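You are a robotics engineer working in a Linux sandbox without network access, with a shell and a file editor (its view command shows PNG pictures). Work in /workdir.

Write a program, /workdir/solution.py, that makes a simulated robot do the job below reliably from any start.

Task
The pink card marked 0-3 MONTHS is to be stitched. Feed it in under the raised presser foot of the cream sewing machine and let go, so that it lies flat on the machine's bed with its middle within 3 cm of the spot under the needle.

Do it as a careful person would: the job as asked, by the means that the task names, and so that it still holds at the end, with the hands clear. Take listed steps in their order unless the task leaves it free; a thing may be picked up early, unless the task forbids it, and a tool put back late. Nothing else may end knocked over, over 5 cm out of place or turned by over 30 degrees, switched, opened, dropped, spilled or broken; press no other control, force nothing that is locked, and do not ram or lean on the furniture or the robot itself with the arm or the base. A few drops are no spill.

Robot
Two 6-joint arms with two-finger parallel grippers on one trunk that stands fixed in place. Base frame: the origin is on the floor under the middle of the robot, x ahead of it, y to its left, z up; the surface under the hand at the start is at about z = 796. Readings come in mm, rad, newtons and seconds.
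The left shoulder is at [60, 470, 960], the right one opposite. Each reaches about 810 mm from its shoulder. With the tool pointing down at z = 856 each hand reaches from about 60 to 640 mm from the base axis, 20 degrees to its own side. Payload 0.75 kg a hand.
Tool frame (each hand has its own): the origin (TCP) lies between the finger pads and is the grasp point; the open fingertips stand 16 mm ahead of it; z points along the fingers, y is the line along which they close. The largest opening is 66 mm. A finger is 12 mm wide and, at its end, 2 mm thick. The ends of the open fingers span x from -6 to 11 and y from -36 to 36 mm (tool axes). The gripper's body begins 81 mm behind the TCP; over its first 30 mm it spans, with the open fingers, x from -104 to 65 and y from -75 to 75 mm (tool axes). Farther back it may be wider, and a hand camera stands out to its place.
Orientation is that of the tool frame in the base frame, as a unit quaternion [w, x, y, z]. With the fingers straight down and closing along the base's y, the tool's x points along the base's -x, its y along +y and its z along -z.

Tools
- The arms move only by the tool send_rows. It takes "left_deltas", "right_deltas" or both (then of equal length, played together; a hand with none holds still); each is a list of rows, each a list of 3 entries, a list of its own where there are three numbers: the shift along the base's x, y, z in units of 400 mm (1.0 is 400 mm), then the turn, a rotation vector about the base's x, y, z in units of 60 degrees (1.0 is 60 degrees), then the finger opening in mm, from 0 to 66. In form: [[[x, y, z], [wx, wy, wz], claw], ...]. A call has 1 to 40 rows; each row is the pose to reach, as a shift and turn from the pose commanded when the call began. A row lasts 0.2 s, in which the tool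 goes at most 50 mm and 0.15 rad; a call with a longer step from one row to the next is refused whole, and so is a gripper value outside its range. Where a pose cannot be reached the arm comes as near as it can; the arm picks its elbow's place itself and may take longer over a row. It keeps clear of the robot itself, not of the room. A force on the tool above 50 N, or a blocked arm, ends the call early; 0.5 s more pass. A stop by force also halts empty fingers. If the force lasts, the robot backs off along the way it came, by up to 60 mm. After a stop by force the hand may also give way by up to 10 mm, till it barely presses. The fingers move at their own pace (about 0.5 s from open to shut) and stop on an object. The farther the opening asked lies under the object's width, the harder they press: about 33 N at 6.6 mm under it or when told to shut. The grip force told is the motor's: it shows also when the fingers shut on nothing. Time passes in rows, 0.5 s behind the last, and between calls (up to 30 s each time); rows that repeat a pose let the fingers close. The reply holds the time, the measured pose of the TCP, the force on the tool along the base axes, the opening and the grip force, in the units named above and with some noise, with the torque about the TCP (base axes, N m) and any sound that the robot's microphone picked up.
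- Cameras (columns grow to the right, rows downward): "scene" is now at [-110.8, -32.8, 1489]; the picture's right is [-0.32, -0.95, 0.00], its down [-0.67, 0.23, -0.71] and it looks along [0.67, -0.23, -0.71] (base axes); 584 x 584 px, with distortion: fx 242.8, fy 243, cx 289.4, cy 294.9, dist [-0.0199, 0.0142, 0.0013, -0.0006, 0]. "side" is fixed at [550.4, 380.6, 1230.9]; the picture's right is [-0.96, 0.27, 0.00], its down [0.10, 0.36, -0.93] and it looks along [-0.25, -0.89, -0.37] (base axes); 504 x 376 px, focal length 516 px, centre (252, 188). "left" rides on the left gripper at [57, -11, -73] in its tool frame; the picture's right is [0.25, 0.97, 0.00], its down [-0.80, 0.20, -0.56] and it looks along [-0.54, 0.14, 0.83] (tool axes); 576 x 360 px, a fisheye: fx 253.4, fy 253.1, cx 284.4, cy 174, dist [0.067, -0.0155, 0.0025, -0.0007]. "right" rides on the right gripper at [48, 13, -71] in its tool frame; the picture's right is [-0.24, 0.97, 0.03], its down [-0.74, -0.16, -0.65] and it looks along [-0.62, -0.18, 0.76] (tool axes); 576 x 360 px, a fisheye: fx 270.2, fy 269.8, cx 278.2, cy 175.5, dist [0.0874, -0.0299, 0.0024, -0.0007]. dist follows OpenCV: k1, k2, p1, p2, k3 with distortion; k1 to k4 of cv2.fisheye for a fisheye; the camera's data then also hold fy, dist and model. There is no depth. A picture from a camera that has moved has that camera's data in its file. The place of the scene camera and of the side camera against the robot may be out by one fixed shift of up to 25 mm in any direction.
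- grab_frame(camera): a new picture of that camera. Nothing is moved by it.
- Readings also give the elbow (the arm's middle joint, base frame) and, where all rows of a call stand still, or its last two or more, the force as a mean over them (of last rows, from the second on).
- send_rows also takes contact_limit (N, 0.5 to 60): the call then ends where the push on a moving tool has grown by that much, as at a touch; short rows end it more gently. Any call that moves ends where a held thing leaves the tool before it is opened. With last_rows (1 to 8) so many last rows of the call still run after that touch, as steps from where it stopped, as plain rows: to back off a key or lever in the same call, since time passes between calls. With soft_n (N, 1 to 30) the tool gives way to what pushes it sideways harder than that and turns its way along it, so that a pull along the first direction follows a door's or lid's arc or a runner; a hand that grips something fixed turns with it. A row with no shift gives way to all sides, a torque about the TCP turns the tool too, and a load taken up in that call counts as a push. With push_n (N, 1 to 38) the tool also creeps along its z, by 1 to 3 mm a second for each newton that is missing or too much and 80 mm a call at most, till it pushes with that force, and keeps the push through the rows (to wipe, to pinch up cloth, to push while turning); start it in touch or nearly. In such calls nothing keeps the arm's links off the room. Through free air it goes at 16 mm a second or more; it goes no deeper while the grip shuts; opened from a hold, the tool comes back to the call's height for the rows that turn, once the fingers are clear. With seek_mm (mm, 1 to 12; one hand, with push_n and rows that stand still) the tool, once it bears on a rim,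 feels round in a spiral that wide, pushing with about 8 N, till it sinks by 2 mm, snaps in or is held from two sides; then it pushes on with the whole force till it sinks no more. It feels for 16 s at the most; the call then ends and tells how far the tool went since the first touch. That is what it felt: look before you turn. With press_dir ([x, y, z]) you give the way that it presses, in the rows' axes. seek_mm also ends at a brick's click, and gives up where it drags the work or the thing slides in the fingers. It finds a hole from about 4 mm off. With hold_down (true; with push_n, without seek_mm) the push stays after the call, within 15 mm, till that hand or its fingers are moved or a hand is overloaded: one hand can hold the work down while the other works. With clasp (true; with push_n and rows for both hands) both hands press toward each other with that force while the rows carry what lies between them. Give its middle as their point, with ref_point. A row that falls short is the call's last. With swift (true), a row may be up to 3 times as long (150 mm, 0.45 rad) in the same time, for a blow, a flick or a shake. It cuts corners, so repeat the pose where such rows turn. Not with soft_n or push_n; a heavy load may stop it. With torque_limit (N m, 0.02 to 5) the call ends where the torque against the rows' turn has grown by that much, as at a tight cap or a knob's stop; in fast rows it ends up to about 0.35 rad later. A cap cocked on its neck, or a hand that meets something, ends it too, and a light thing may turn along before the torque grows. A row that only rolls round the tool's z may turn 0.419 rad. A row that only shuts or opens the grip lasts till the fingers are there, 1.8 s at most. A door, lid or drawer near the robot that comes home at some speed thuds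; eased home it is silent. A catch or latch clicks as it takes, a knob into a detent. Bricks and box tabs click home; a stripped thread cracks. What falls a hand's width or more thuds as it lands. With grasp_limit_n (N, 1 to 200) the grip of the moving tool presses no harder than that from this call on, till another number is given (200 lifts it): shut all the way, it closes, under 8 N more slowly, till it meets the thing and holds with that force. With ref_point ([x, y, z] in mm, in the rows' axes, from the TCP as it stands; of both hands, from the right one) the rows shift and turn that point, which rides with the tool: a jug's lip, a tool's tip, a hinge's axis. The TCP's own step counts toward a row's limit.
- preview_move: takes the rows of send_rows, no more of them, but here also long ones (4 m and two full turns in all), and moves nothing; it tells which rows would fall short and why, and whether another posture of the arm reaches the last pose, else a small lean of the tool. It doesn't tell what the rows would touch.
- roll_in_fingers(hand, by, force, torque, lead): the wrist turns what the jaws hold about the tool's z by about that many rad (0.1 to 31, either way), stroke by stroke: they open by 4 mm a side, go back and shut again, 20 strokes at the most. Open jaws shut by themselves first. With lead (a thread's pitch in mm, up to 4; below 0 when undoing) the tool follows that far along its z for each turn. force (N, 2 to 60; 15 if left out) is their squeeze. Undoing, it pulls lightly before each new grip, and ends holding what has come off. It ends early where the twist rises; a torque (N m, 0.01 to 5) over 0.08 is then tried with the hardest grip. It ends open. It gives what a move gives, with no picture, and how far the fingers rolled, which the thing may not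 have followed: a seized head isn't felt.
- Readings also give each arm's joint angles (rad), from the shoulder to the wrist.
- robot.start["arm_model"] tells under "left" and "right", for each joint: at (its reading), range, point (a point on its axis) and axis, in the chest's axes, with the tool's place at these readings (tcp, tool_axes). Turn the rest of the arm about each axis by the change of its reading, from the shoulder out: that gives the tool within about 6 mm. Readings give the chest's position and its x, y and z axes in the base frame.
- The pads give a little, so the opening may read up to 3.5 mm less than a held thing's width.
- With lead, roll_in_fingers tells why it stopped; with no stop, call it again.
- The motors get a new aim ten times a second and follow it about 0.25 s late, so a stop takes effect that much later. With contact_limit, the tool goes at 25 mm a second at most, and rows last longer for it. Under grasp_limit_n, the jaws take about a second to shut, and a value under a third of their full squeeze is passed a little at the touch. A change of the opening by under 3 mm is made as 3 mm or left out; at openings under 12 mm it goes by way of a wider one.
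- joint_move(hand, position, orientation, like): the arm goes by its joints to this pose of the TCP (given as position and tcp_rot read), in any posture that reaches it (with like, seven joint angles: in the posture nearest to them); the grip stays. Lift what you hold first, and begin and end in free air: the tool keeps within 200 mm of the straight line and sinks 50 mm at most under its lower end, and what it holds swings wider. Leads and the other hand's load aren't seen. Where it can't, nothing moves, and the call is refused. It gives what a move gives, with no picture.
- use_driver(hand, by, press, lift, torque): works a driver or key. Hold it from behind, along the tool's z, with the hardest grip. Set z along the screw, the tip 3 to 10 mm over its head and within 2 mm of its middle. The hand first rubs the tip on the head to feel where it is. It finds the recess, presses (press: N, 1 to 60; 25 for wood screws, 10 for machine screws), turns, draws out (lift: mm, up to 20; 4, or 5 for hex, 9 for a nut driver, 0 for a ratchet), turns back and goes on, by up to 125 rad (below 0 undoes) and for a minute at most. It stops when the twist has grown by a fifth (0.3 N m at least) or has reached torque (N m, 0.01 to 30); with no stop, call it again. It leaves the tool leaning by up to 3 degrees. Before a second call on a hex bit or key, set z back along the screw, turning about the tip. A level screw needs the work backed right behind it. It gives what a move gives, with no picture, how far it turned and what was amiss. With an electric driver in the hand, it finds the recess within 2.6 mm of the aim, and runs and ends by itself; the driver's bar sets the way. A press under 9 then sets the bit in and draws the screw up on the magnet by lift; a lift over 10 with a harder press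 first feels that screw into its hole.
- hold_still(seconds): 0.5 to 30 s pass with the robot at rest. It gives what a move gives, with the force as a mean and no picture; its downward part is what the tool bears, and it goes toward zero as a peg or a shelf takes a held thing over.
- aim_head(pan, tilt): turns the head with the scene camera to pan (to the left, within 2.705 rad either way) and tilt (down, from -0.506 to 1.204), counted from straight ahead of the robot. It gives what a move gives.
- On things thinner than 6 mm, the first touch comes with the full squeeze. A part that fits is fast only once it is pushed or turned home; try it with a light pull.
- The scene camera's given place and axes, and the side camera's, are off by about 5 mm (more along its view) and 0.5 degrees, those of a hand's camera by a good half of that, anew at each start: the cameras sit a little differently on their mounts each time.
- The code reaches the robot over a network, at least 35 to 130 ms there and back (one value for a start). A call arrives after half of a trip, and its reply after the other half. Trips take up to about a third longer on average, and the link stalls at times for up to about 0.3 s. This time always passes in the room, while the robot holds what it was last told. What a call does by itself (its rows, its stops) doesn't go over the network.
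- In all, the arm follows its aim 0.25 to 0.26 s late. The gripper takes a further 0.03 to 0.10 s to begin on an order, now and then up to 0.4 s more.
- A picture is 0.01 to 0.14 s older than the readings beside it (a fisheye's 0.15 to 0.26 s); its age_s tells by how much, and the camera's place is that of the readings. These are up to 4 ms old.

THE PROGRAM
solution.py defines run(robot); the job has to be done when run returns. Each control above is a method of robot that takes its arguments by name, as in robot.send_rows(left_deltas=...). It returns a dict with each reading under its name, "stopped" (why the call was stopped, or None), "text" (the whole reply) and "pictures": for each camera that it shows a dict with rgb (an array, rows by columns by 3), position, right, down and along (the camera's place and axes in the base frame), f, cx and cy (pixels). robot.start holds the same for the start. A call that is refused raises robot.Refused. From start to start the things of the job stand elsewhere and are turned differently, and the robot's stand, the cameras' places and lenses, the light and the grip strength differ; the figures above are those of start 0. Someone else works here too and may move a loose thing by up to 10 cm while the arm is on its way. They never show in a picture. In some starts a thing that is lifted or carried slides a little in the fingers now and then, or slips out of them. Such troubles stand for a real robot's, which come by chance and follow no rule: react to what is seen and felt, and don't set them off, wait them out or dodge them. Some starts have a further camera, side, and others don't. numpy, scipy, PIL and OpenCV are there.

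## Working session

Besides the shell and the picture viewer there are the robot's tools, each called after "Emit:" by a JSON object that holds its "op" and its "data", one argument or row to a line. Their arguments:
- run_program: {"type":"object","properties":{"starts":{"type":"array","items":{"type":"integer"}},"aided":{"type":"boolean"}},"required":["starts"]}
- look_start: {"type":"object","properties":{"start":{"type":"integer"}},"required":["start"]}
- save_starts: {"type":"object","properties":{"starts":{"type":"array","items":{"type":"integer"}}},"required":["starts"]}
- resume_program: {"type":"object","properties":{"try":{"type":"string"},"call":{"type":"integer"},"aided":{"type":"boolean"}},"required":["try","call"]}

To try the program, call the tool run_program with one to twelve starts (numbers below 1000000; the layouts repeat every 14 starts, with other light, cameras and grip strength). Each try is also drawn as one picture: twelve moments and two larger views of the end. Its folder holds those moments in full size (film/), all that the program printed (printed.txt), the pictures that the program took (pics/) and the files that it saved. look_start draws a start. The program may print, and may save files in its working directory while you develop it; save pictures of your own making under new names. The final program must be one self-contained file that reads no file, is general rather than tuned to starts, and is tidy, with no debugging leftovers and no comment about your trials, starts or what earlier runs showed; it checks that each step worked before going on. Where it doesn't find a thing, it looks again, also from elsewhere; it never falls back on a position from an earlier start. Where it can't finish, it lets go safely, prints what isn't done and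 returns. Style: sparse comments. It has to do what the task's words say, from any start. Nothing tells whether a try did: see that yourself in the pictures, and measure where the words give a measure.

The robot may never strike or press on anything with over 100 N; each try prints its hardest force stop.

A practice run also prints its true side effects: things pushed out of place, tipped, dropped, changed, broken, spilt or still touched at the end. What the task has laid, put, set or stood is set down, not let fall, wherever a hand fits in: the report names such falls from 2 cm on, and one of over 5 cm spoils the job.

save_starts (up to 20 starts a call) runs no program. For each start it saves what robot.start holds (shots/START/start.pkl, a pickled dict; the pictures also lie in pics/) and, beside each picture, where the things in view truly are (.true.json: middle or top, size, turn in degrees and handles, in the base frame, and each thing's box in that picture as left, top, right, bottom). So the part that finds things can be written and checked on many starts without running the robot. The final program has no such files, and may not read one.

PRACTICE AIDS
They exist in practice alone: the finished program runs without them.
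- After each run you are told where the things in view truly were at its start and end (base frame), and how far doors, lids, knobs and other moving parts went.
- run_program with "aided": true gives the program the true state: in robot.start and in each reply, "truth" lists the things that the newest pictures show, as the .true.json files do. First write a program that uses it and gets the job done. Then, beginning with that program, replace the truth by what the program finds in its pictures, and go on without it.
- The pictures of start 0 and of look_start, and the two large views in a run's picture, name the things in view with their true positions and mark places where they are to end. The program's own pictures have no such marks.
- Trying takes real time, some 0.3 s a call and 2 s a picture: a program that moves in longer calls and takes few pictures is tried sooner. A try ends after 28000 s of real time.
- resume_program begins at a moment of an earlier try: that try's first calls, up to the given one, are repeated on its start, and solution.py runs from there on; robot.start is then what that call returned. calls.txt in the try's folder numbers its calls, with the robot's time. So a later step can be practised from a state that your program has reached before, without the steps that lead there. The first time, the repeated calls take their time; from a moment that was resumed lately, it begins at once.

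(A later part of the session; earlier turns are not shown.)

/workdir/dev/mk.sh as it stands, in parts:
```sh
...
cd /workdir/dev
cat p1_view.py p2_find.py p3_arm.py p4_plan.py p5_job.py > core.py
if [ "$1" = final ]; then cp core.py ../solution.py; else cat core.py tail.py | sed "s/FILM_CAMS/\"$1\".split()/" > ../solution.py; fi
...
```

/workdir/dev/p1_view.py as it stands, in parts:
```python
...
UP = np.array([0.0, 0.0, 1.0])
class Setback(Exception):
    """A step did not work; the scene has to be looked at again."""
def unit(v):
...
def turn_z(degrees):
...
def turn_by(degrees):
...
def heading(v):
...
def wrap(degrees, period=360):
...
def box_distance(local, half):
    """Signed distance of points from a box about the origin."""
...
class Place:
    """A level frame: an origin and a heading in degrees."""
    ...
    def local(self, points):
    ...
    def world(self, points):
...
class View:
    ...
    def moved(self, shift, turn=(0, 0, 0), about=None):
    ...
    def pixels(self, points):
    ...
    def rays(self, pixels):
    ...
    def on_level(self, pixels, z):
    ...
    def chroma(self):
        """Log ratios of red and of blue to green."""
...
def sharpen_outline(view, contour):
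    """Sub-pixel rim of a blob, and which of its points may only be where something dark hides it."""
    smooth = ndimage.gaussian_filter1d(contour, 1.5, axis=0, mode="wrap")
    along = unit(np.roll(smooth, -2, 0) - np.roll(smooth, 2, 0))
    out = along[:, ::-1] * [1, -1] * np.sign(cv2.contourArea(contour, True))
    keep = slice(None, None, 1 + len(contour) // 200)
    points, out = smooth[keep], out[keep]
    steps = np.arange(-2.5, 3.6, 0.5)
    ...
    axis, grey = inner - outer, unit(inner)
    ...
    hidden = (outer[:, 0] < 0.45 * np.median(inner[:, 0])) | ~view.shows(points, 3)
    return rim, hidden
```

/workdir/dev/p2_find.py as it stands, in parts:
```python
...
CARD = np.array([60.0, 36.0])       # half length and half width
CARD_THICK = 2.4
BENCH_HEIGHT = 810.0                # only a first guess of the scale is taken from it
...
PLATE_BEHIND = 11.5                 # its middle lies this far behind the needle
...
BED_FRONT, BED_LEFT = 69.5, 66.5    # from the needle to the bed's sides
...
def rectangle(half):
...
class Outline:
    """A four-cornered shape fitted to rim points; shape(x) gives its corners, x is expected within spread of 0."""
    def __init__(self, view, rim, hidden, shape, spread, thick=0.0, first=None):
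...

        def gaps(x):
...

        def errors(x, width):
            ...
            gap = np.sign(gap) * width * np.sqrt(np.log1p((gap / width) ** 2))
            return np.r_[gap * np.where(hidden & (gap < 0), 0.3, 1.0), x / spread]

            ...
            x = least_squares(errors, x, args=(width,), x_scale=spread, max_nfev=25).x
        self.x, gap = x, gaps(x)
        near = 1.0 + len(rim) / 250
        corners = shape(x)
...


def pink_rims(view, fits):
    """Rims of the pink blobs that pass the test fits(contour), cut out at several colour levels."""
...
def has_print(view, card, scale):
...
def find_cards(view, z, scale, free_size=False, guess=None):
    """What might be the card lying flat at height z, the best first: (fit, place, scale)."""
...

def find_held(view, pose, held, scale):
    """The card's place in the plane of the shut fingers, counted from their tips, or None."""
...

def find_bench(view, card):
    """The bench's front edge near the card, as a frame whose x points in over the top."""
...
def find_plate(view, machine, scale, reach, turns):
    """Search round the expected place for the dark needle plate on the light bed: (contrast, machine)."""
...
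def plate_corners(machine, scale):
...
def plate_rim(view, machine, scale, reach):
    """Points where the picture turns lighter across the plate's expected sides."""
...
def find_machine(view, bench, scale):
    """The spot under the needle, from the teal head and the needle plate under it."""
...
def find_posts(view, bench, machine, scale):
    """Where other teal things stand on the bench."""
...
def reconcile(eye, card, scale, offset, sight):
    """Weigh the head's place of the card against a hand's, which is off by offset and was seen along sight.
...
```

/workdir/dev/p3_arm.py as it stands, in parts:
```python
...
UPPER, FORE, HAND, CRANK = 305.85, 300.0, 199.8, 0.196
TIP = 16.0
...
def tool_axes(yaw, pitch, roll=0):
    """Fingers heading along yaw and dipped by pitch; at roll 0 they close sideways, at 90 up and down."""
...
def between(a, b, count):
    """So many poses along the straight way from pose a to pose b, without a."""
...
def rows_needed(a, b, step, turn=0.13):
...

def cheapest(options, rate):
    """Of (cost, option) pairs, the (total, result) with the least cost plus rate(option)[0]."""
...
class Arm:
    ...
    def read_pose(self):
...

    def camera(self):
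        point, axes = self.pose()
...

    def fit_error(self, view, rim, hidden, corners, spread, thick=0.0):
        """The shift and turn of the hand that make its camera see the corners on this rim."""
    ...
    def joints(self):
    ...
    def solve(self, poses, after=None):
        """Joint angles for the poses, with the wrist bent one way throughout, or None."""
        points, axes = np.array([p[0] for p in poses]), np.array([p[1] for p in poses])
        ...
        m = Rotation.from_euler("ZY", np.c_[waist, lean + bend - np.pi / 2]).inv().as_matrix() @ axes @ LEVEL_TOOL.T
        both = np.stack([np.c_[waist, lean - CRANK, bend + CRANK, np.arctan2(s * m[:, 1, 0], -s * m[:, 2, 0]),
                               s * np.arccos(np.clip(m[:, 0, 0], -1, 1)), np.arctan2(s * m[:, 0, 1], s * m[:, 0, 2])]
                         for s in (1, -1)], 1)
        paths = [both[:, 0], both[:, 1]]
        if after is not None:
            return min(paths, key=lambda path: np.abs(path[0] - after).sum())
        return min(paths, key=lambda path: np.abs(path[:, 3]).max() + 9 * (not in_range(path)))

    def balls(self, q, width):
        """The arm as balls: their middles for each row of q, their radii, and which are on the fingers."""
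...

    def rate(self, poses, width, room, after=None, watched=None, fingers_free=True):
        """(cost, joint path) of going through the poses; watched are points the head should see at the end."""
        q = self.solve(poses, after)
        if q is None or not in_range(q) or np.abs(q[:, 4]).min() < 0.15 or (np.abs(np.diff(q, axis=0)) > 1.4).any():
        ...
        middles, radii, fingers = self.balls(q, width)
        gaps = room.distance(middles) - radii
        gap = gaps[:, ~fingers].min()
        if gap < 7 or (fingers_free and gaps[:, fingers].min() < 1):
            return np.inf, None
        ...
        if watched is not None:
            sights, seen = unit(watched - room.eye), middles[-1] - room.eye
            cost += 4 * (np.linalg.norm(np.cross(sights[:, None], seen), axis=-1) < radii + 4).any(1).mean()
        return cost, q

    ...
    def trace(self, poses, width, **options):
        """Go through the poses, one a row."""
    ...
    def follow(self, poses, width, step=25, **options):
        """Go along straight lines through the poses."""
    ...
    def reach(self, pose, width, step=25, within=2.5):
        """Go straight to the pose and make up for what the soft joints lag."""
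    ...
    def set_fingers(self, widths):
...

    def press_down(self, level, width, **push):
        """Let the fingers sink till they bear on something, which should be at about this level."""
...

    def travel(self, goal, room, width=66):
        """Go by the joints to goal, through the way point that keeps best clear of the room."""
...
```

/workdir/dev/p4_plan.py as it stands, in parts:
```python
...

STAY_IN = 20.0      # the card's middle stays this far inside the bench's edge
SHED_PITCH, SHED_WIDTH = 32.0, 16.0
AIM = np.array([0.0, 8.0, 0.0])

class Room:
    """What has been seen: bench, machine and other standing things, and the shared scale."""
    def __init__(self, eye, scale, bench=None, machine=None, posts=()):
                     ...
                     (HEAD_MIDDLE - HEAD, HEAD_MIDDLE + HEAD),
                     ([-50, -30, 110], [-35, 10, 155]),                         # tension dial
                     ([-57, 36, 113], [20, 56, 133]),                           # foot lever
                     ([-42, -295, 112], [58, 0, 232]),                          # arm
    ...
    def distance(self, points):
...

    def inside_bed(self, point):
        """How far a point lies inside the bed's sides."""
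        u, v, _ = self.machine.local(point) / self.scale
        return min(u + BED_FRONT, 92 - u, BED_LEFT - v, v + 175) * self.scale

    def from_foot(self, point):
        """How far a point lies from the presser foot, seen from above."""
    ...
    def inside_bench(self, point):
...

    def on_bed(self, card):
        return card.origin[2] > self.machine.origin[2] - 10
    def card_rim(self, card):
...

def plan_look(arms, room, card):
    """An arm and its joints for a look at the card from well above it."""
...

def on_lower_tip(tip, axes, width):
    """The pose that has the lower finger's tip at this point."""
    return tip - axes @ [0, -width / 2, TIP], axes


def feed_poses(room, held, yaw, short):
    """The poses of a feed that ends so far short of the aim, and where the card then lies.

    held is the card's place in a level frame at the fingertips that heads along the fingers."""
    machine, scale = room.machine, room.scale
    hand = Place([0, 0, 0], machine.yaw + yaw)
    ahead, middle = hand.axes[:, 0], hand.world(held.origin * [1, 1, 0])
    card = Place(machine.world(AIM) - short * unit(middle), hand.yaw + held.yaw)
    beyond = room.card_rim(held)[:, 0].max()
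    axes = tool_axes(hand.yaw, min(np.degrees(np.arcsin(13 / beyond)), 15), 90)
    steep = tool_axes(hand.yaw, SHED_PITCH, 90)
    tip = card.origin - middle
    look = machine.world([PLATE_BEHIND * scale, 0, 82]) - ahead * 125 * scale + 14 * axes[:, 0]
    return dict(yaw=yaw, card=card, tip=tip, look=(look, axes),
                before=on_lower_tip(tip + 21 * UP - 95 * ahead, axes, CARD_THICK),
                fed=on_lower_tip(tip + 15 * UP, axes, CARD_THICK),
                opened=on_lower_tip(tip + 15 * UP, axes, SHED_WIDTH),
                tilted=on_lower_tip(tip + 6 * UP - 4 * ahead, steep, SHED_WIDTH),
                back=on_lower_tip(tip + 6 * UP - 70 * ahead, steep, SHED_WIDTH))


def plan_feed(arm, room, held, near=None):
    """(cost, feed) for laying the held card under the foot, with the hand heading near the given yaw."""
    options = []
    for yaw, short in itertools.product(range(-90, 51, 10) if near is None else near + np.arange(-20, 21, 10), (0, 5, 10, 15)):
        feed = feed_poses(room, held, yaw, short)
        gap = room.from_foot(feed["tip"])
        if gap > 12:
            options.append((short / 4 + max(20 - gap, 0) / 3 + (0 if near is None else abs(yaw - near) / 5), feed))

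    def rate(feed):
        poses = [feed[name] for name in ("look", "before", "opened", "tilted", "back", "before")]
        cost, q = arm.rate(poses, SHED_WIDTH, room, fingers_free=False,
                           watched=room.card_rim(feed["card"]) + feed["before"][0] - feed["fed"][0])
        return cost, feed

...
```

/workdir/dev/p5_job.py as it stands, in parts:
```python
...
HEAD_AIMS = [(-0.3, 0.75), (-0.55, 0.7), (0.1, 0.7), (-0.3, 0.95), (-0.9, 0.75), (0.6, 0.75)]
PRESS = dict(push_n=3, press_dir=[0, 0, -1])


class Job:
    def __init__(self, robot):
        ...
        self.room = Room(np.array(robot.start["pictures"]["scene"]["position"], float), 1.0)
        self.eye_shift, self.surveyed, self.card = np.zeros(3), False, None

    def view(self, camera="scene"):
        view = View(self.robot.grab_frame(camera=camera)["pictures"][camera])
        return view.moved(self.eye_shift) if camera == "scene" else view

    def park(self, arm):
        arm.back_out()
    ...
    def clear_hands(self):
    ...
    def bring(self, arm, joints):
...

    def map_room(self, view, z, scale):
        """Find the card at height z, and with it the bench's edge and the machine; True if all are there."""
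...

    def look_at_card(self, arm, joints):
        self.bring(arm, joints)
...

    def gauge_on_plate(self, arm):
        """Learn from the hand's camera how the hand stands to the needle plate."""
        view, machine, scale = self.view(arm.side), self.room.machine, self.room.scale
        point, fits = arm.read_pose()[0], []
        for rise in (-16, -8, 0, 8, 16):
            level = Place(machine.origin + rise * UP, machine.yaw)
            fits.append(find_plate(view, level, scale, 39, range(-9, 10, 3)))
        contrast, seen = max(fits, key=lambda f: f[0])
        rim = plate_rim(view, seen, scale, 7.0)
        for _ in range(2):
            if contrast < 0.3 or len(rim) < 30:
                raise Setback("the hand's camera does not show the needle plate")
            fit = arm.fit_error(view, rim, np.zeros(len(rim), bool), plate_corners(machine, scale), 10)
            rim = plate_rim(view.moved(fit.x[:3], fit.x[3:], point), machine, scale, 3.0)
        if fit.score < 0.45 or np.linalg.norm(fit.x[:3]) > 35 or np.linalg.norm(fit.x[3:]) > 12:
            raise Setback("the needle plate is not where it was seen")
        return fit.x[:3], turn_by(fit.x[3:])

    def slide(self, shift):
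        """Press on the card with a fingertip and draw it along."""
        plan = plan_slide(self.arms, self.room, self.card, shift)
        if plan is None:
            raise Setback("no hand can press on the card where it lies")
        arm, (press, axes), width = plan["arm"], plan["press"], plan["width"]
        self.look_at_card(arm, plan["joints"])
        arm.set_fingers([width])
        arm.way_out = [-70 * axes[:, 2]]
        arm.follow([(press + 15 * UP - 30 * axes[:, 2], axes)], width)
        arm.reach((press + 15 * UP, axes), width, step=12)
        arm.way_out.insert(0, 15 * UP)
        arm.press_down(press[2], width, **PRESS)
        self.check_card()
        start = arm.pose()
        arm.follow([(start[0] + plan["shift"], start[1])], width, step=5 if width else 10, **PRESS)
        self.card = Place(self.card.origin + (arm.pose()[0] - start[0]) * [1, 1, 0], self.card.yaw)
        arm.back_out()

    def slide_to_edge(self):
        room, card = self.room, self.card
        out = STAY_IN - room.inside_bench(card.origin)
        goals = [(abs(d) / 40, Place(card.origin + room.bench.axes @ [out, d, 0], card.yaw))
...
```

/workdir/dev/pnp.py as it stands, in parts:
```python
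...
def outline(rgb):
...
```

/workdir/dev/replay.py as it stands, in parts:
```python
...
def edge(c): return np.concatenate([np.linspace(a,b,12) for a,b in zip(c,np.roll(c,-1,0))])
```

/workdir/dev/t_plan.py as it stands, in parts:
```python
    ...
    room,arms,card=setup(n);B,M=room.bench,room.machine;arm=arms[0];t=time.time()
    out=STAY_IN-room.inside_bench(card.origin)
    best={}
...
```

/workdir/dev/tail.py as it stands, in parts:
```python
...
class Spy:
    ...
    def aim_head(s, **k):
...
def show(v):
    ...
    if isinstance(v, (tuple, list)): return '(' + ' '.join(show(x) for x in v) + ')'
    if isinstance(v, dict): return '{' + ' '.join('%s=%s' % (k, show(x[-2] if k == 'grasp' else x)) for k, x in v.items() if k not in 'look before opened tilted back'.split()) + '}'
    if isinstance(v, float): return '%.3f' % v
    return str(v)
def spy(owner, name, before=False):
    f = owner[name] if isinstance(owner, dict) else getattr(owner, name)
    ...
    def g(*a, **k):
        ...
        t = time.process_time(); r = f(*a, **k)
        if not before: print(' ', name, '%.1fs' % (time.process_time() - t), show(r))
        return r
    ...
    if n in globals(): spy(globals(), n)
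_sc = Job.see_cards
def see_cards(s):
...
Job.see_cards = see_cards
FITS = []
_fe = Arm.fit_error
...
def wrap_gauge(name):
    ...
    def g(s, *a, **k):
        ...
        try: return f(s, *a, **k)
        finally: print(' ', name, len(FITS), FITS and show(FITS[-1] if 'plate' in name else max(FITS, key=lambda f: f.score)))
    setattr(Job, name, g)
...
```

View /workdir/m1.png

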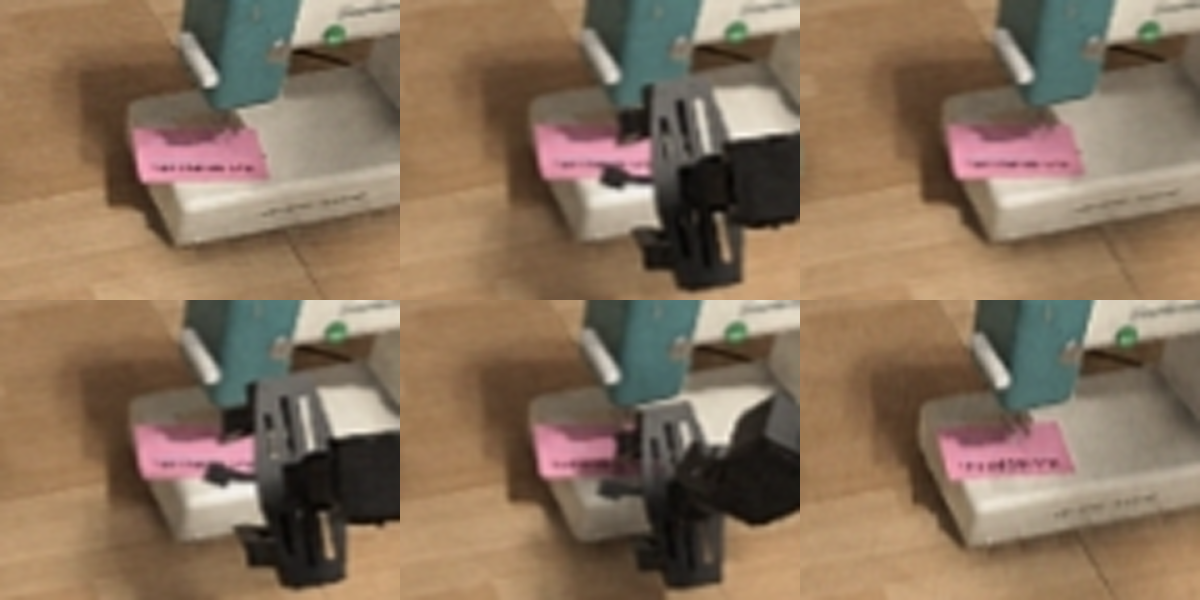

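```bash
cd /workdir/dev; mkdir -p bak2; cp p?_*.py bak2/; python - <<'EOF'
def sub(s,a,b,n=1):
    assert s.count(a)>=1,a
    return s.replace(a,b)
s=open('p1_view.py').read()
s=sub(s,'"""Sub-pixel rim of a blob, and which of its points may only be where something dark hides it."""','"""Sub-pixel rim of a blob, and each point\'s trust, which is low where something dark may hide the rest."""')
s=sub(s,"    return rim, hidden\n","    return rim, np.where(hidden, 0.3, 1.0)\n")
open('p1_view.py','w').write(s)

s=open('p2_find.py').read()
s=sub(s,"np.where(hidden & (gap < 0), 0.3, 1.0)","np.where(gap < 0, trust, 1.0)")
s=s.replace("rim, hidden","rim, trust").replace("np.zeros(len(rim), bool)","1.0")
s=sub(s,"        self.x, gap = x, gaps(x)\n","        self.x, self.rim, gap = x, rim, gaps(x)\n")
a=s.index('def find_held'); b=s.index('def find_bench')
s=s[:a]+'''def in_fingers(pose, points):
    """Points given ahead of the shut fingertips, to their left and above them, in the base frame."""
    return pose[0] + (np.asarray(points)[:, [1, 2, 0]] + [0, 0, TIP]) @ pose[1].T


def find_held(view, arm, held, scale):
    """The card's place in the plane of the shut fingers, counted from their tips, or None."""
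    pose = arm.pose()

    def place(x):
        return Place(held.origin + [x[0], x[1], 0], held.yaw + x[2])

    def shape(x):
        return in_fingers(pose, place(x).world(rectangle(CARD * scale)))

    expected = view.pixels(shape(np.zeros(3)))

    def fits(contour):
        return np.linalg.norm(contour.mean(0) - expected.mean(0)) < 0.7 * np.ptp(expected, axis=0).max()

    found = [Outline(view, rim, trust * ~arm.hides(view, rim), shape, [8, 8, 8], CARD_THICK)
             for rim, trust in pink_rims(view, fits)]
    fit = max(found, key=lambda f: f.score, default=None)
    if fit is None or fit.score < 0.3 or box_distance(place(fit.x).local(np.zeros(3))[:2], CARD * scale) > 8:
        return None
    return place(fit.x)


def pink_at_fingers(view, pose):
    """Whether a hand's camera shows something pink reaching out from between the shut fingertips."""
    red, blue = view.chroma()
    pink = np.float32((red > 0.25) & (red < 1.15) & (blue > -0.12) & (blue < red) & (view.rgb[..., 0] > 50))
    columns = [view.pixels(in_fingers(pose, [(ahead, 0, up) for up in range(-9, 10)])) for ahead in (4, 7, 10, 13, 16)]
    return np.sum(cv2.remap(pink, np.float32(columns), None, cv2.INTER_LINEAR).max(1) > 0.5) >= 3


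'''+s[b:]
open('p2_find.py','w').write(s)

s=open('p3_arm.py').read()
s=s.replace("rim, hidden","rim, trust")
s=sub(s,'''    def rate(self, poses, width, room, after=None, watched=None, fingers_free=True):
        """(cost, joint path) of going through the poses; watched are points the head should see at the end."""
''','''    def hides(self, view, pixels):
        middles, radii, _ = self.balls(self.joints()[None], self.width())
        return shaded(view.origin, view.rays(pixels), middles[0] + self.shift, radii + 8)

    def rate(self, poses, width, room, after=None, watched=None, fingers_free=True):
        """(cost, joint path) of going through the poses; watched are points the head should see at the end."""
''')
s=sub(s,'''        gaps = room.distance(middles) - radii
        gap = gaps[:, ~fingers].min()
        if gap < 7 or (fingers_free and gaps[:, fingers].min() < 1):''','''        gaps = room.distance(middles) - radii
        gap = gaps[:, ~fingers].min()
        if gap < 7 or (fingers_free and gaps[:, fingers].min() < 1):''')
s=sub(s,'''            sights, seen = unit(watched - room.eye), middles[-1] - room.eye
            cost += 4 * (np.linalg.norm(np.cross(sights[:, None], seen), axis=-1) < radii + 4).any(1).mean()
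''','''            cost += 4 * shaded(room.eye, unit(watched - room.eye), middles[-1], radii + 4).mean()
''')
s=sub(s,'''def cheapest(''','''def shaded(eye, sights, middles, radii):
    """Which lines of sight from the eye pass through one of the balls."""
    return (np.linalg.norm(np.cross(sights[:, None], middles - eye), axis=-1) < radii).any(1)


def cheapest(''')
s=sub(s,'''    def camera(self):''','''    def width(self):
        return float(np.clip(self.readings[self.side + "_width"], 0, 66))

    def camera(self):''')
a=s.index('    def press_down'); b=s.index('    def travel')
s=s[:a]+'''    def press_down(self, pose, width):
        """Come in from above till the fingers bear on something, which they should at about this pose."""
        point, axes = pose
        self.way_out = [-60 * axes[:, 2]]
        self.follow([(point + 20 * UP - 30 * axes[:, 2], axes)], width)
        self.reach((point + 16 * UP, axes), width, step=12)
        self.way_out.insert(0, 32 * UP)
        for depth in (11, 21, 31):
            self.follow([(point - depth * UP, axes)], width, step=4)
            if self.pose()[0][2] > point[2] - depth + 6:
                return
        raise Setback("the fingers found nothing to bear on")

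    def back_out(self):
        """Leave the work by the shifts noted on the way in."""
        while self.way_out:
            point, axes = self.pose()
            self.follow([(point + self.way_out.pop(0), axes)], self.width(), step=20)

'''+s[b:]
open('p3_arm.py','w').write(s)

s=open('p4_plan.py').read()
a=s.index('STAY_IN ='); b=s.index('class Room'); c=s.index('def plan_look')
room=s[b:c]
room=sub(room,"([-50, -30, 110], [-35, 10, 155]),                         # tension dial","([-55, -34, 105], [-35, 14, 160]),                         # tension dial")
room=sub(room,"([-57, 36, 113], [20, 56, 133]),                           # foot lever","([-65, 30, 105], [26, 64, 141]),                           # foot lever, with room to spare")
s=s[:a]+'''AIM = np.array([0.0, 8.0, 0.0])     # from the needle, a little toward the bed's open end
SHED_WIDTH = 22.0                   # the opening with which the card is let go


'''+room+'''def on_lower_tip(tip, axes, width):
    """The pose that has the lower finger's tip at this point."""
    return tip - axes @ [0, -width / 2, TIP], axes


def grasp_poses(room, card, tip, yaw, pitch):
    """The lower finger comes in under the overhang and tilts the card up while the jaws shut."""
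    axes, ahead, slope = tool_axes(yaw, pitch, 90), turn_z(yaw)[:, 0], np.radians(pitch)
    beyond = ((room.card_rim(card) - tip) @ ahead).max()
    overlap = np.sum(room.inside_card(card, tip - np.arange(40)[:, None] * ahead) > 0)
    rises = np.linspace(-max(15, overlap * np.tan(slope) + 3), beyond * np.sin(slope) + 2, 12)
    tilts = np.arcsin(np.maximum(rises + overlap * np.sin(slope), 0) / (beyond + overlap))
    tips = tip + np.outer(rises, UP) + np.outer(1.15 * (beyond + overlap) * (1 - np.cos(tilts)), ahead)
    widths = np.linspace(66, 0, 12).tolist()
    scoop = [on_lower_tip(point, axes, width) for point, width in zip(tips, widths)]
    return dict(card=card, yaw=yaw, held=Place(Place(tip, yaw).local(card.origin), card.yaw - yaw),
                look=(card.origin + axes @ [14, 62, -118], axes),
                high=(scoop[0][0] - 50 * ahead + 22 * UP, axes),
                low=(scoop[0][0] - 42 * ahead + 3 * UP, axes), scoop=scoop, widths=widths)


def feed_poses(room, held, yaw, short, pitch):
    """The card goes in under the foot, to so far short of the aim, and slides off the lower finger at this pitch.

    held is the card's place in a level frame at the fingertips that heads along the fingers."""
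    machine, scale = room.machine, room.scale
    hand = Place([0, 0, 0], machine.yaw + yaw)
    ahead, middle = hand.axes[:, 0], hand.world(held.origin)
    card = Place(machine.world(AIM) - short * unit(middle), hand.yaw + held.yaw)
    tip, beyond = card.origin - middle, room.card_rim(held)[:, 0].max()
    axes = tool_axes(hand.yaw, min(np.degrees(np.arcsin(13 / beyond)), 15), 90)
    steep = tool_axes(hand.yaw, pitch, 90)
    return dict(card=card, yaw=yaw, tip=tip,
                look=(machine.world([PLATE_BEHIND * scale, 0, 82]) - 125 * scale * ahead + 14 * axes[:, 0], axes),
                touch=on_lower_tip(machine.world(AIM) - 44 * scale * ahead + 2 * UP, tool_axes(hand.yaw, 25, 90), 0),
                before=on_lower_tip(tip + 25 * UP - (beyond - held.origin[0] + 45 * scale) * ahead, axes, CARD_THICK),
                fed=on_lower_tip(tip + 15 * UP, axes, CARD_THICK),
                opened=on_lower_tip(tip + 15 * UP, axes, SHED_WIDTH),
                tilted=on_lower_tip(tip + 6 * UP - 4 * ahead, steep, SHED_WIDTH),
                back=on_lower_tip(tip + 6 * UP - 70 * ahead, steep, SHED_WIDTH))


def carry_poses(room, grasp, feed):
    """Up and in over the bench, then across to above the pose before the foot."""
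    inward, raised, before = room.bench.axes[:, 0], grasp["scoop"][-1], feed["before"]
    top = np.r_[(raised[0] + 35 * inward)[:2], before[0][2] + 8]
    return [(raised[0] + 20 * UP + 15 * inward, raised[1]), (top, tool_axes(grasp["yaw"], 12, 90)),
            (before[0] + 8 * UP, before[1])]


class Planner:
    """Picks among ways to do a step. With variety above 0 it also takes second-best ones."""

    def __init__(self, arms, room, variety):
        self.arms, self.room, self.variety = arms, room, variety
        self.random = np.random.default_rng(variety)

    def choose(self, options, rate):
        return cheapest([(cost + 1.5 * self.variety * self.random.random(), option) for cost, option in options], rate)

    def look(self, card):
        """An arm and its joints for a look at the card from well above it, or None."""
        room = self.room
        options = [(abs(pitch - 60) / 15 + abs(turn) / 40 + (190 - away) / 40 + 4 * (arm.side == "left"),
                    (arm, tool_axes(heading(card.origin - arm.shoulder) + turn, pitch), away))
                   for arm, turn, pitch, away in itertools.product(self.arms, (-30, 0, 30), (45, 60, 75), (190, 150))]

        def rate(option):
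            arm, axes, away = option
            pose = (card.origin + axes @ [0.25 * away, 0, -away], axes)
            cost, q = arm.rate([pose], 66, room, watched=room.card_rim(card))
            if q is None:
                return np.inf, None
            middles, radii, _ = arm.balls(q, 66)
            return cost + max(70 - (room.distance(middles) - radii).min(), 0) / 8, (arm, q[0])

        return self.choose(options, rate)[1]

    def press_spots(self, card, shift, grid, inside, ample):
        """(cost, spot, part of the shift) for the spots of the card that stay supported while it is drawn along."""
        for (u, v), share in itertools.product(grid, (1, 0.85, 0.7, 0.55, 0.4, 0.25)):
            spot, part = card.world([u * self.room.scale, v * self.room.scale, CARD_THICK / 2]), share * shift
            support = min(inside(spot), inside(spot + part))
            if support >= 13:
                yield 18 * (1 - share) + (u / 50) ** 2 + (v / 22) ** 2 + max(ample - support, 0) / 5, spot, part

    def bench_presses(self, arm, card, shift):
        """On the bench the shut fingertips press; the steeper they stand, the better they grip."""
        grid = itertools.product((-40, -25, -12, 0, 12, 25, 40), (-14, 0, 14))
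        ahead = heading(card.origin + shift / 2 - arm.shoulder)
        leans = [(abs(turn) / 60 + (80 - pitch) / 9, tool_axes(ahead + turn, pitch),
                  tool_axes(ahead + turn, np.clip(pitch, 48, 66)))
                 for turn in (-40, -20, 0, 20, 40) for pitch in (36, 43, 50, 58, 66, 73, 80)]
        for cost, spot, part in self.press_spots(card, shift, grid, self.room.inside_bench, 32):
            cost += max((spot - card.origin) @ unit(shift), 0) / 15
            for more, axes, looking in leans:
                yield cost + more, dict(arm=arm, look=(card.origin + looking @ [12, 0, -110], looking),
                                        press=(spot - axes @ [6, 0, TIP], axes), width=0, shift=part)

    def bed_presses(self, arm, card, shift):
        """Under the machine's head the upper finger's pad presses, while the lower finger hangs beside the bed."""
        room, grid = self.room, itertools.product(range(-50, 51, 5), range(-27, 28, 6))
        leans = [(abs(pitch - 45) / 10 + (wrap(yaw, 90) / 30) ** 2, tool_axes(room.machine.yaw + yaw, pitch, 90))
                 for yaw in range(-105, 46, 15) for pitch in (38, 45, 52)]
        lower_tips = np.array([[axes @ [x, -66, 0] for x in (-7, 7)] for _, axes in leans])
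        for cost, spot, part in self.press_spots(card, shift, grid, room.inside_bed, 20):
            clear = room.inside_bed(np.hstack([lower_tips, lower_tips + part]) + spot).max(1) < -8
            for more, axes in itertools.compress(leans, clear):
                yield cost + more, dict(arm=arm, look=(spot + axes @ [22, -15, -115], axes),
                                        press=(spot - axes @ [0, 33, TIP], axes), width=66, shift=part)

    def slide(self, card, shift):
        """How to press on the card and draw it by shift, or by a part of it; or None."""
        presses = self.bed_presses if self.room.on_bed(card) else self.bench_presses
        options = [(cost + 3 * (arm.side == "left"), plan) for arm in self.arms
                   if np.linalg.norm(card.origin - arm.shoulder) < 860 for cost, plan in presses(arm, card, shift)]

        def rate(plan):
            (press, axes), part = plan["press"], plan["shift"]
            points = [press + 16 * UP, press, press + part / 2, press + part + 30 * UP, press + part]
            cost, q = plan["arm"].rate([plan["look"]] + [(point, axes) for point in points], plan["width"], self.room,
                                       watched=self.room.card_rim(card) + part)
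            return cost, q is not None and dict(plan, joints=q[0])

        return self.choose(options, rate)[1]

    def feed(self, held, near=None, after=None):
        """(cost, feed) for laying the held card under the foot, with the hand heading near the given yaw."""
        room, options = self.room, []
        yaws = range(-90, 51, 10) if near is None else range(near - 20, near + 21, 10)
        for yaw, short, pitch in itertools.product(yaws, (-4, 1, 6, 11), (34, 28, 23)):
            cost = (short + 4) / 5 + (34 - pitch) / 6 + (0 if near is None else abs(yaw - near) / 5)
            options.append((cost, (yaw, short, pitch)))

        def rate(option):
            feed = feed_poses(room, held, *option)
            gap = room.from_foot(feed["tip"])
            if gap < 14:
                return np.inf, None
            lifted = (feed["touch"][0] + 30 * UP, feed["touch"][1])
            poses = [feed["before"], feed["look"], lifted]
            poses += [feed[name] for name in ("touch", "opened", "tilted", "back", "before")]
            cost, q = self.arms[0].rate(poses, SHED_WIDTH, room, after, fingers_free=False,
                                        watched=room.card_rim(feed["card"]) + feed["before"][0] - feed["fed"][0])
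            return cost + max(22 - gap, 0) / 3, q is not None and dict(feed, joints=q[1])

        return self.choose(options, rate)

    def grips(self, card):
        """(cost, fingertips' place, turn, offset) of the grips on what overhangs the bench's edge."""
        room = self.room
        for turn, across in itertools.product(range(-40, 71, 10), (0, -11, 11, -24, 24)):
            clear = room.inside_bench(card.origin) + 10 + 4 * abs(np.sin(np.radians(turn)))
            tips = card.origin + np.array([[-clear - out, across, 0] for out in range(0, 60, 2)]) @ room.bench.axes.T
            depths = room.inside_card(card, tips)
            first = np.argmax(depths <= 26)
            if depths[first] >= 11:
                yield max(23 - depths[first], 0) / 2 + (turn / 50) ** 2 + abs(across) / 20, tips[first], turn

    def take(self, cards):
        """Of (cost, card place) pairs, the best one with a grasp and a feed to go with it, or None."""
        arm, room, feeds = self.arms[0], self.room, {}
        options = [(base + cost + (pitch - 10) / 7, (card, tip, room.bench.yaw + turn, pitch))
                   for base, card in cards for cost, tip, turn in self.grips(card) for pitch in (10, 15, 20, 26, 33)]

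        def rate(option):
            grasp = grasp_poses(room, *option)
            held, scoop = grasp["held"], grasp["scoop"]
            cost, q = arm.rate([grasp["look"], grasp["high"], grasp["low"], scoop[0]], 66, room)
            if q is None:
                return np.inf, None
            key = (*np.round(held.origin / 4), round(held.yaw), q[-1, 4] > 0)
            if key not in feeds:
                feeds[key] = self.feed(held, after=q[-1])
            feed_cost, feed = feeds[key]
            if feed is None:
                return np.inf, None
            stops = scoop[-1:] + carry_poses(room, grasp, feed)
            way = stops[:1] + [p for a, b in zip(stops, stops[1:]) for p in between(a, b, rows_needed(a, b, 30, 0.2))]
            carry_cost, carried = arm.rate(way, 3, room, after=q[-1])
            if carried is None or min(room.distance(in_fingers(p, room.card_rim(held))).min() for p in way[2:]) < 6:
                return np.inf, None
            return cost + feed_cost + carry_cost / 2, dict(grasp, joints=q[0], feed=feed)

        return self.choose(options, rate)[1]

    def edge_places(self, card):
        """(cost, place) for the places along the bench's edge to which the card could be drawn."""
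        room = self.room
        for (cost, stay), along in itertools.product(((0, 20), (4, 14)), range(-240, 601, 40)):
            place = Place(card.origin + room.bench.axes @ [stay - room.inside_bench(card.origin), along, 0], card.yaw)
            if along <= 0 or room.machine.local(place.origin)[1] < 455 * room.scale:
                yield cost + abs(along) / 50, place
'''
s=sub(s,'''        u, v, _ = self.machine.local(point) / self.scale
        return min(u + BED_FRONT, 92 - u, BED_LEFT - v, v + 175) * self.scale
''','''        u, v, _ = np.moveaxis(self.machine.local(points), -1, 0) / self.scale
        return np.min([u + BED_FRONT, 92 - u, BED_LEFT - v, v + 175], 0) * self.scale
''').replace('''inside_bed(self, point):
        """How far a point lies''','''inside_bed(self, points):
        """How far points lie''')
s=sub(s,'''    def on_bed(self''','''    def inside_card(self, card, points):
        return -box_distance(card.local(points)[..., :2], CARD * self.scale)

    def on_bed(self''')
s=s.replace("(cost, fingertips' place, turn, offset)","(cost, fingertips' place, turn)")
open('p4_plan.py','w').write(s)

s=open('p3_arm.py').read()
s=sub(s,'''        paths = [both[:, 0], both[:, 1]]
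        if after is not None:
            return min(paths, key=lambda path: np.abs(path[0] - after).sum())
        return min(paths,''','''        if after is not None:
            return paths[int(after[4] < 0)]
        return min(paths,''')
s=sub(s,'''        both = np.stack([np.c_[waist, lean - CRANK, bend + CRANK, np.arctan2(s * m[:, 1, 0], -s * m[:, 2, 0]),
                               s * np.arccos(np.clip(m[:, 0, 0], -1, 1)), np.arctan2(s * m[:, 0, 1], s * m[:, 0, 2])]
                         for s in (1, -1)], 1)
''','''        paths = [np.c_[waist, lean - CRANK, bend + CRANK, np.arctan2(s * m[:, 1, 0], -s * m[:, 2, 0]),
                       s * np.arccos(np.clip(m[:, 0, 0], -1, 1)), np.arctan2(s * m[:, 0, 1], s * m[:, 0, 2])]
                 for s in (1, -1)]
''').replace('with the wrist bent one way throughout, or None','with the wrist bent one way throughout (as in after, if given), or None')
open('p3_arm.py','w').write(s)

s=open('p5_job.py').read()
a=s.index('    def map_room'); 
head=s[:a].replace("PRESS = dict(push_n=3, press_dir=[0, 0, -1])\n","")
head=sub(head,'''np.zeros(3), False, None

''','''np.zeros(3), False, None
        self.setbacks = self.strokes = 0

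    def planner(self):
        return Planner(self.arms, self.room, self.setbacks)

''')
g=s[s.index('    def look_at_card'):s.index('    def gauge_on_plate')]
s=head+'''    def map_room(self, view, z, scale, near):
        """Find the card near this place at height z, the bench's edge and the machine; True if all are there."""
        cards = [card for fit, card, _ in find_cards(view, z, scale)
                 if fit.score > 0.75 and np.linalg.norm(card.origin - near) < 150 and has_print(view, card, scale)]
        bench = cards and find_bench(view, cards[0])
        machine = bench and find_machine(view, bench, scale)
        if not machine or machine.local(cards[0].origin)[0] > 200:
            return False
        self.room = Room(view.origin, scale, bench, machine, find_posts(view, bench, machine, scale))
        self.card = cards[0]
        return True

    def first_map(self):
        """Look round till card, bench and machine are in one picture, which is returned."""
        for pan, tilt in HEAD_AIMS[self.setbacks % 2:]:
            self.robot.aim_head(pan=pan, tilt=tilt)
            view, tried = self.view(), []
            for _, card, size in find_cards(view, 860, 1.06, free_size=True):
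                if sum(np.linalg.norm(card.origin - place) < 50 for place in tried) < 2:
                    tried.append(card.origin)
                    ratio = size / (view.origin[2] - 860)
                    scale = ratio * view.origin[2] / (1 + BENCH_HEIGHT * ratio)
                    if self.map_room(view, BENCH_HEIGHT * scale, scale, card.origin):
                        return view
        raise Setback("the card, the bench's edge and the sewing machine were not all found")

    def survey(self):
        """Map the room with the head, then tie that map to the arms by a hand's look at the card."""
        view = self.first_map()
        plan = self.planner().look(self.card)
        if plan is None:
            raise Setback("the card is out of reach")
        arm, card = plan[0], self.card.origin
        self.look_at_card(*plan)
        shift, z, scale = reconcile(view.origin, card, self.room.scale, -arm.shift, card - arm.camera())
        if not self.map_room(view.moved(shift), z, scale, card):
            raise Setback("the head's and the hand's pictures do not agree")
        self.eye_shift, self.surveyed = self.eye_shift + shift, True

    def see_card(self, view):
        """The outline and place of the card as the head sees it lie on the bench or the bed, or None."""
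        room, found = self.room, []
        for frame in (room.bench, room.machine):
            for fit, card, _ in find_cards(view, frame.origin[2] + CARD_THICK / 2, room.scale, guess=self.card):
                if (room.inside_bed(card.origin) > -8) != (frame is room.machine):
                    continue
                if frame is room.machine or np.linalg.norm(card.origin - self.card.origin) < 130:
                    least = 0.4
                else:
                    least = 0.75 if -20 < room.inside_bench(card.origin) < 400 * room.scale else np.inf
                if fit.score > least:
                    found.append((fit, card))
        return max(found, key=lambda f: f[0].score, default=None)

    def locate_card(self):
        room = self.room
        for aim in [None] + HEAD_AIMS[1:] + HEAD_AIMS[:1]:
            if aim:
                self.robot.aim_head(pan=aim[0], tilt=aim[1])
            view = self.view()
            seen = self.see_card(view)
            if seen:
                self.card, posts = seen[1], find_posts(view, room.bench, room.machine, room.scale)
                self.room = Room(room.eye, room.scale, room.bench, room.machine, posts or room.posts)
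                return
        raise Setback("the card is not seen lying flat on the bench or the bed")

    def check_card(self):
        """Make sure that what the head sees of the card is still within its outline."""
        view = self.view()
        seen = self.see_card(view)
        if seen:
            rim = view.on_level(seen[0].rim, self.card.origin[2])
            if np.mean(self.room.inside_card(self.card, rim) < -8) > 0.12:
                self.card = seen[1]
                raise Setback("the card has been moved")

'''+g+'''    def gauge_on_plate(self, arm):
        """Learn from the hand's camera how the hand stands to the needle plate."""
        view, machine, scale = self.view(arm.side), self.room.machine, self.room.scale
        view.rgb = cv2.morphologyEx(view.rgb, cv2.MORPH_CLOSE, cv2.getStructuringElement(cv2.MORPH_ELLIPSE, (9, 9)))
        point, fits = arm.read_pose()[0], []
        for rise in (-16, -8, 0, 8, 16):
            level = Place(machine.origin + rise * UP, machine.yaw)
            contrast, seen = find_plate(view, level, scale, 45, range(-9, 10, 3))
            rim = plate_rim(view, seen, scale, 7.0)
            for _ in range(2):
                if contrast < 0.3 or len(rim) < 30:
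                    break
                fit = arm.fit_error(view, rim, 1.0, plate_corners(machine, scale), 10)
                rim = plate_rim(view.moved(fit.x[:3], fit.x[3:], point), machine, scale, 3.0)
            else:
                if fit.score > 0.4 and np.linalg.norm(fit.x[:3]) < 38 and np.linalg.norm(fit.x[3:]) < 12:
                    fits.append(fit)
        if not fits:
            raise Setback("the hand's camera does not show the needle plate where it was seen")
        fit = max(fits, key=lambda f: f.score - np.linalg.norm(f.x[:3]) / 200)
        arm.shift, arm.twist = fit.x[:3], turn_by(fit.x[3:])

    def gauge_at_machine(self, arm, feed):
        """The hand's shift and twist at the machine, from a look at the plate and a touch on the bed."""
        self.bring(arm, feed["joints"])
        self.gauge_on_plate(arm)
        arm.set_fingers([0])
        arm.press_down(feed["touch"], 0)
        (point, axes), expected = arm.pose(), feed["touch"]
        arm.shift = arm.shift + UP * (expected[0] - point + TIP * (expected[1] - axes)[:, 2])
        arm.back_out()
        return arm.shift, arm.twist

    def slide(self, shift):
        """Press on the card with a fingertip and draw it along."""
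        plan = self.planner().slide(self.card, shift)
        if plan is None:
            raise Setback("no hand can press on the card where it lies")
        arm, width = plan["arm"], plan["width"]
        self.look_at_card(arm, plan["joints"])
        arm.set_fingers([width])
        arm.press_down(plan["press"], width)
        self.check_card()
        point, axes = arm.pose()
        self.strokes += 1
        arm.follow([(point + plan["shift"], axes)], width, step=10, push_n=3, press_dir=[0, 0, -1])
        self.card = Place(self.card.origin + (arm.pose()[0] - point) * [1, 1, 0], self.card.yaw)
        arm.back_out()

    def scoop(self, arm, grasp):
        """Take the overhanging end of the card by its faces."""
        high, low, poses = grasp["high"], grasp["low"], grasp["scoop"]
        arm.follow([high], 66)
        arm.way_out = [high[0] - poses[0][0]]
        arm.reach(low, 66, step=12)
        self.check_card()
        arm.way_out = [low[0] - poses[0][0], high[0] - low[0]]
        arm.reach(poses[0], 66, step=10)
        self.check_card()
        arm.trace(poses[1:] + poses[-1:] * 2, grasp["widths"][1:] + [0, 0])

    def put_back(self, arm, grasp, way):
        """Retrace the way and lay the card down where it was taken."""
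        poses = grasp["scoop"]
        arm.follow(way[::-1], 0, step=15)
        arm.reach(poses[-1], 0, step=8)
        arm.trace(poses[::-1], grasp["widths"][::-1])
        arm.way_out = [grasp["low"][0] - poses[0][0], grasp["high"][0] - grasp["low"][0]]

    def holds_card(self, arm):
        return 0.6 < arm.width() < 8 or pink_at_fingers(self.view(arm.side), arm.read_pose())

    def see_held(self, arm, held):
        """The card's place in the fingers, as far as the head can see it."""
        if not self.holds_card(arm):
            raise Setback("the card is not in the fingers")
        return find_held(self.view(), arm, held, self.room.scale) or held

    def take_and_feed(self, grasp):
        arm, feed, held = self.arms[0], grasp["feed"], grasp["held"]
        at_machine = self.gauge_at_machine(arm, feed)
        self.look_at_card(arm, grasp["joints"])
        at_bench = arm.shift, arm.twist
        self.scoop(arm, grasp)
        self.strokes, arm.way_out = 0, []
        *way, over = carry_poses(self.room, grasp, feed)
        try:
            arm.follow(way, 0, step=15)
            held = self.see_held(arm, held)
            arm.shift, arm.twist = at_machine
            arm.reach(over, 0, step=20, within=5)
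            way.append(over)
            held = self.see_held(arm, held)
            feed = self.planner().feed(held, feed["yaw"], arm.joints())[1] or feed
            arm.reach(feed["before"], 0, step=12)
            arm.way_out = [feed["before"][0] - feed["fed"][0]]
            arm.reach(feed["fed"], 0, step=10, within=4)
        except Setback:
            if self.holds_card(arm):
                arm.shift, arm.twist = at_bench
                self.put_back(arm, grasp, way)
            raise
        self.let_go(arm, feed)

    def let_go(self, arm, feed):
        """Open, tilt the lower finger into a ramp and draw it out from under the card."""
        poses = between(arm.pose(), feed["opened"], 3)
        arm.trace(poses + poses[-1:], [9, 16, SHED_WIDTH, SHED_WIDTH])
        self.card = feed["card"]
        arm.trace(between(arm.pose(), feed["tilted"], 8), SHED_WIDTH)
        arm.follow([feed["back"]], SHED_WIDTH, step=12)
        arm.way_out = [40 * UP]
        arm.back_out()

    def off_needle(self):
        return np.linalg.norm(self.room.machine.local(self.card.origin)[:2])

    def step(self):
        """Do whatever the card's place calls for next; True when the job is done."""
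        self.clear_hands()
        if self.surveyed:
            self.locate_card()
        else:
            self.survey()
        card, planner = self.card, self.planner()
        if self.room.on_bed(card):
            shift = (self.room.machine.world(AIM) - card.origin) * [1, 1, 0]
            if np.linalg.norm(shift) <= min(14 + 2 * (self.strokes + self.setbacks), 18):
                return True
            self.slide(shift)
            return False
        grasp = planner.take([(0, card)] + [(1.5 + self.strokes + c, place) for c, place in planner.edge_places(card)])
        if grasp is None:
            raise Setback("there is no place at the bench's edge from which the card can be fed")
        if grasp["card"] is card:
            self.take_and_feed(grasp)
        else:
            self.slide(grasp["card"].origin - card.origin)
        return False


def run(robot):
    job = Job(robot)
    for _ in range(12):
        try:
            if job.step():
                print(f"Done: the card lies on the bed, its middle {job.off_needle():.0f} mm from the needle.")
                return
            job.setbacks = 0
        except Setback as setback:
            print(f"Setback: {setback}.")
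            job.setbacks += 1
            if job.setbacks > 6:
                break
    try:
        job.clear_hands()
    except Setback as setback:
        print(f"The hands could not be cleared: {setback}.")
    print("Not done: the card does not lie under the needle.")
'''
open('p5_job.py','w').write(s)

s=open('tail.py').read()
a=s.index("_sc = Job.see_cards"); b=s.index("FITS = []")
s=s[:a]+'''spy(Job, 'see_card'); spy(Job, 'gauge_at_machine')
for n in ('look', 'slide', 'take'): spy(Planner, n, label='plan_' + n)
_pf = Planner.feed
def pf(s, held, near=None, after=None):
    r = _pf(s, held, near, after)
    if near is not None: print('  refeed', show(r))
    return r
Planner.feed = pf
_hc = Job.holds_card
def hc(s, arm):
    print('  holds', arm.width(), pink_at_fingers(s.view(arm.side), arm.read_pose())); return _hc(s, arm)
Job.holds_card = hc
'''+s[b:]
s=s.replace("def spy(owner, name, before=False):","def spy(owner, name, before=False, label=None):").replace("print(' ', name, '%.1fs'","print(' ', label or name, '%.1fs'")
s=s.replace("show(x[-2] if k == 'grasp' else x)","show(x[0] if k == 'scoop' else x)").replace("'look before opened tilted back'","'look before opened fed back touch high low widths'")
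s=s.replace("FITS[-1] if 'plate' in name else max","max")
open('tail.py','w').write(s)
s=open('t_plan.py').read()
s=s[:s.index("    out=STAY_IN")]+'''    P=Planner(arms,room,0);G=P.take([(0,card)]+[(1.5+c,p) for c,p in P.edge_places(card)])
    if not G: print(n,'none');continue
    lean=lambda a:(round(heading(a[:,2])-B.yaw),round(np.degrees(np.arcsin(-a[2,2]))))
    gap=lambda poses,w:(lambda m,r,f:round((room.distance(m)-r)[:,~f].min()))(*arm.balls(arm.solve(poses),w))
    t1=time.time();S=P.slide(card,G['card'].origin-card.origin);F=G['feed']
    print(n,'shift',((G['card'].origin-card.origin)@B.axes).round()[:2],'in',round(room.inside_bench(G['card'].origin)),S and (S['arm'].side[0],lean(S['press'][1]),round(np.linalg.norm(S['shift']))),'grasp',lean(G['low'][1]),gap([G['low'],G['scoop'][0]],66),G['held'].origin[:2].round(),'feed',lean(F['tilted'][1]),M.local(F['card'].origin)[:2].round(),M.local(F['tip'])[:2].round(),gap([F['tilted'],F['before'],F['back']],22),G['joints'][3:].round(1),F['joints'][3:].round(1),'%.1f %.1f'%(t1-t,time.time()-t1))
'''
open('t_plan.py','w').write(s)
EOF
./mk.sh ""; for a in "0 1 2 3 4 5 6" "7 8 9 10 11 12 13"; do python t_plan.py $a > "/tmp/o$a" & done; wait; cat /tmp/o0* /tmp/o7*
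```

```text
1361 ../solution.py
0 shift [-27. 200.] in 20 ('r', (59, 66), 202) grasp (70, 26) 17 [ 22. -28.] feed (-50, 23) [0. 9.] [ 8. 44.] 16 [-0.2 -0.5  1.7] [ 1.8 -1.6  0.8] 4.2 0.1
1 shift [-151.   -0.] in 20 ('r', (22, 50), 151) grasp (0, 15) 24 [36.  0.] feed (-20, 23) [-1.  8.] [-35.  21.] 19 [ 1.1 -0.9  1. ] [ 1.2 -0.8  0.6] 9.0 0.1
2 shift [-202.  200.] in 20 ('r', (51, 58), 284) grasp (70, 20) 25 [ 22. -28.] feed (-50, 23) [0. 9.] [ 8. 44.] 15 [-0.1 -0.7  1.6] [ 1.8 -1.6  0.8] 4.8 0.4
3 shift [-46.   0.] in 20 ('r', (64, 80), 46) grasp (0, 10) 33 [ 42. -11.] feed (-20, 23) [-5. 11.] [-41.  36.] 19 [-1.3  1.5 -2.3] [-1.7  1.2 -2.5] 12.6 0.1
4 shift [-106.    0.] in 20 ('l', (-56, 58), 106) grasp (50, 20) 21 [ 30. -18.] feed (0, 23) [-1.  9.] [-31.  27.] 25 [ 0.3 -0.7  1.4] [ 0.8 -1.   1.2] 5.1 0.8
5 shift [-124.    0.] in 20 ('l', (-49, 80), 124) grasp (30, 10) 22 [ 42. -11.] feed (10, 28) [4. 8.] [-39.  12.] 24 [ 1.2 -0.9  0.8] [ 1.  -0.7  0.8] 3.7 0.1
6 shift [-121.   -0.] in 20 ('r', (20, 73), 121) grasp (40, 20) 50 [ 40. -19.] feed (10, 23) [4. 7.] [-39.  19.] 28 [ 1.5 -0.9  0.5] [ 1.3 -1.   0.6] 2.9 0.2
7 shift [-187.   -0.] in 20 ('r', (46, 58), 187) grasp (10, 10) 34 [42. -7.] feed (-10, 23) [-1.  8.] [-41.  23.] 24 [ 1.6 -1.3  0.7] [ 1.3 -1.   0.7] 7.4 0.1
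8 shift [-37.   0.] in 20 ('r', (57, 73), 37) grasp (70, 33) 22 [ 22. -28.] feed (10, 23) [-1.  9.] [-27.  32.] 22 [-0.8 -0.4  2.1] [ 0.8 -1.   1.2] 4.0 0.1
9 shift [-174.    0.] in 20 ('r', (-15, 80), 174) grasp (-20, 26) 27 [33. 12.] feed (-20, 23) [-1.  8.] [-36.   8.] 21 [-1.2  1.3 -2.4] [-2.1  1.  -2.1] 15.0 0.1
10 shift [-174.   -0.] in 20 ('r', (37, 73), 174) grasp (40, 15) 53 [ 40. -19.] feed (0, 23) [4. 6.] [-36.  25.] 21 [ 1.4 -1.   0.7] [ 1.4 -1.2  0.5] 5.0 0.2
11 shift [-203. -240.] in 20 ('r', (13, 66), 315) grasp (20, 10) 52 [45. -4.] feed (10, 28) [4. 8.] [-41.   5.] 24 [ 1.3  1.6 -0.8] [ 1.8  1.  -0.6] 9.5 0.1
12 shift [-35.  40.] in 20 ('r', (57, 80), 53) grasp (70, 20) 27 [ 22. -28.] feed (20, 23) [-1.  9.] [-31.  27.] 26 [-0.5 -0.7  1.8] [ 0.5 -0.8  1.3] 4.5 0.1
13 shift [-147.    0.] in 20 ('r', (46, 58), 147) grasp (0, 20) 26 [36.  0.] feed (10, 28) [-1.  8.] [-36.   2.] 27 [ 1.3 -1.   1. ] [-0.3 -0.8  1.8] 7.6 0.3
```

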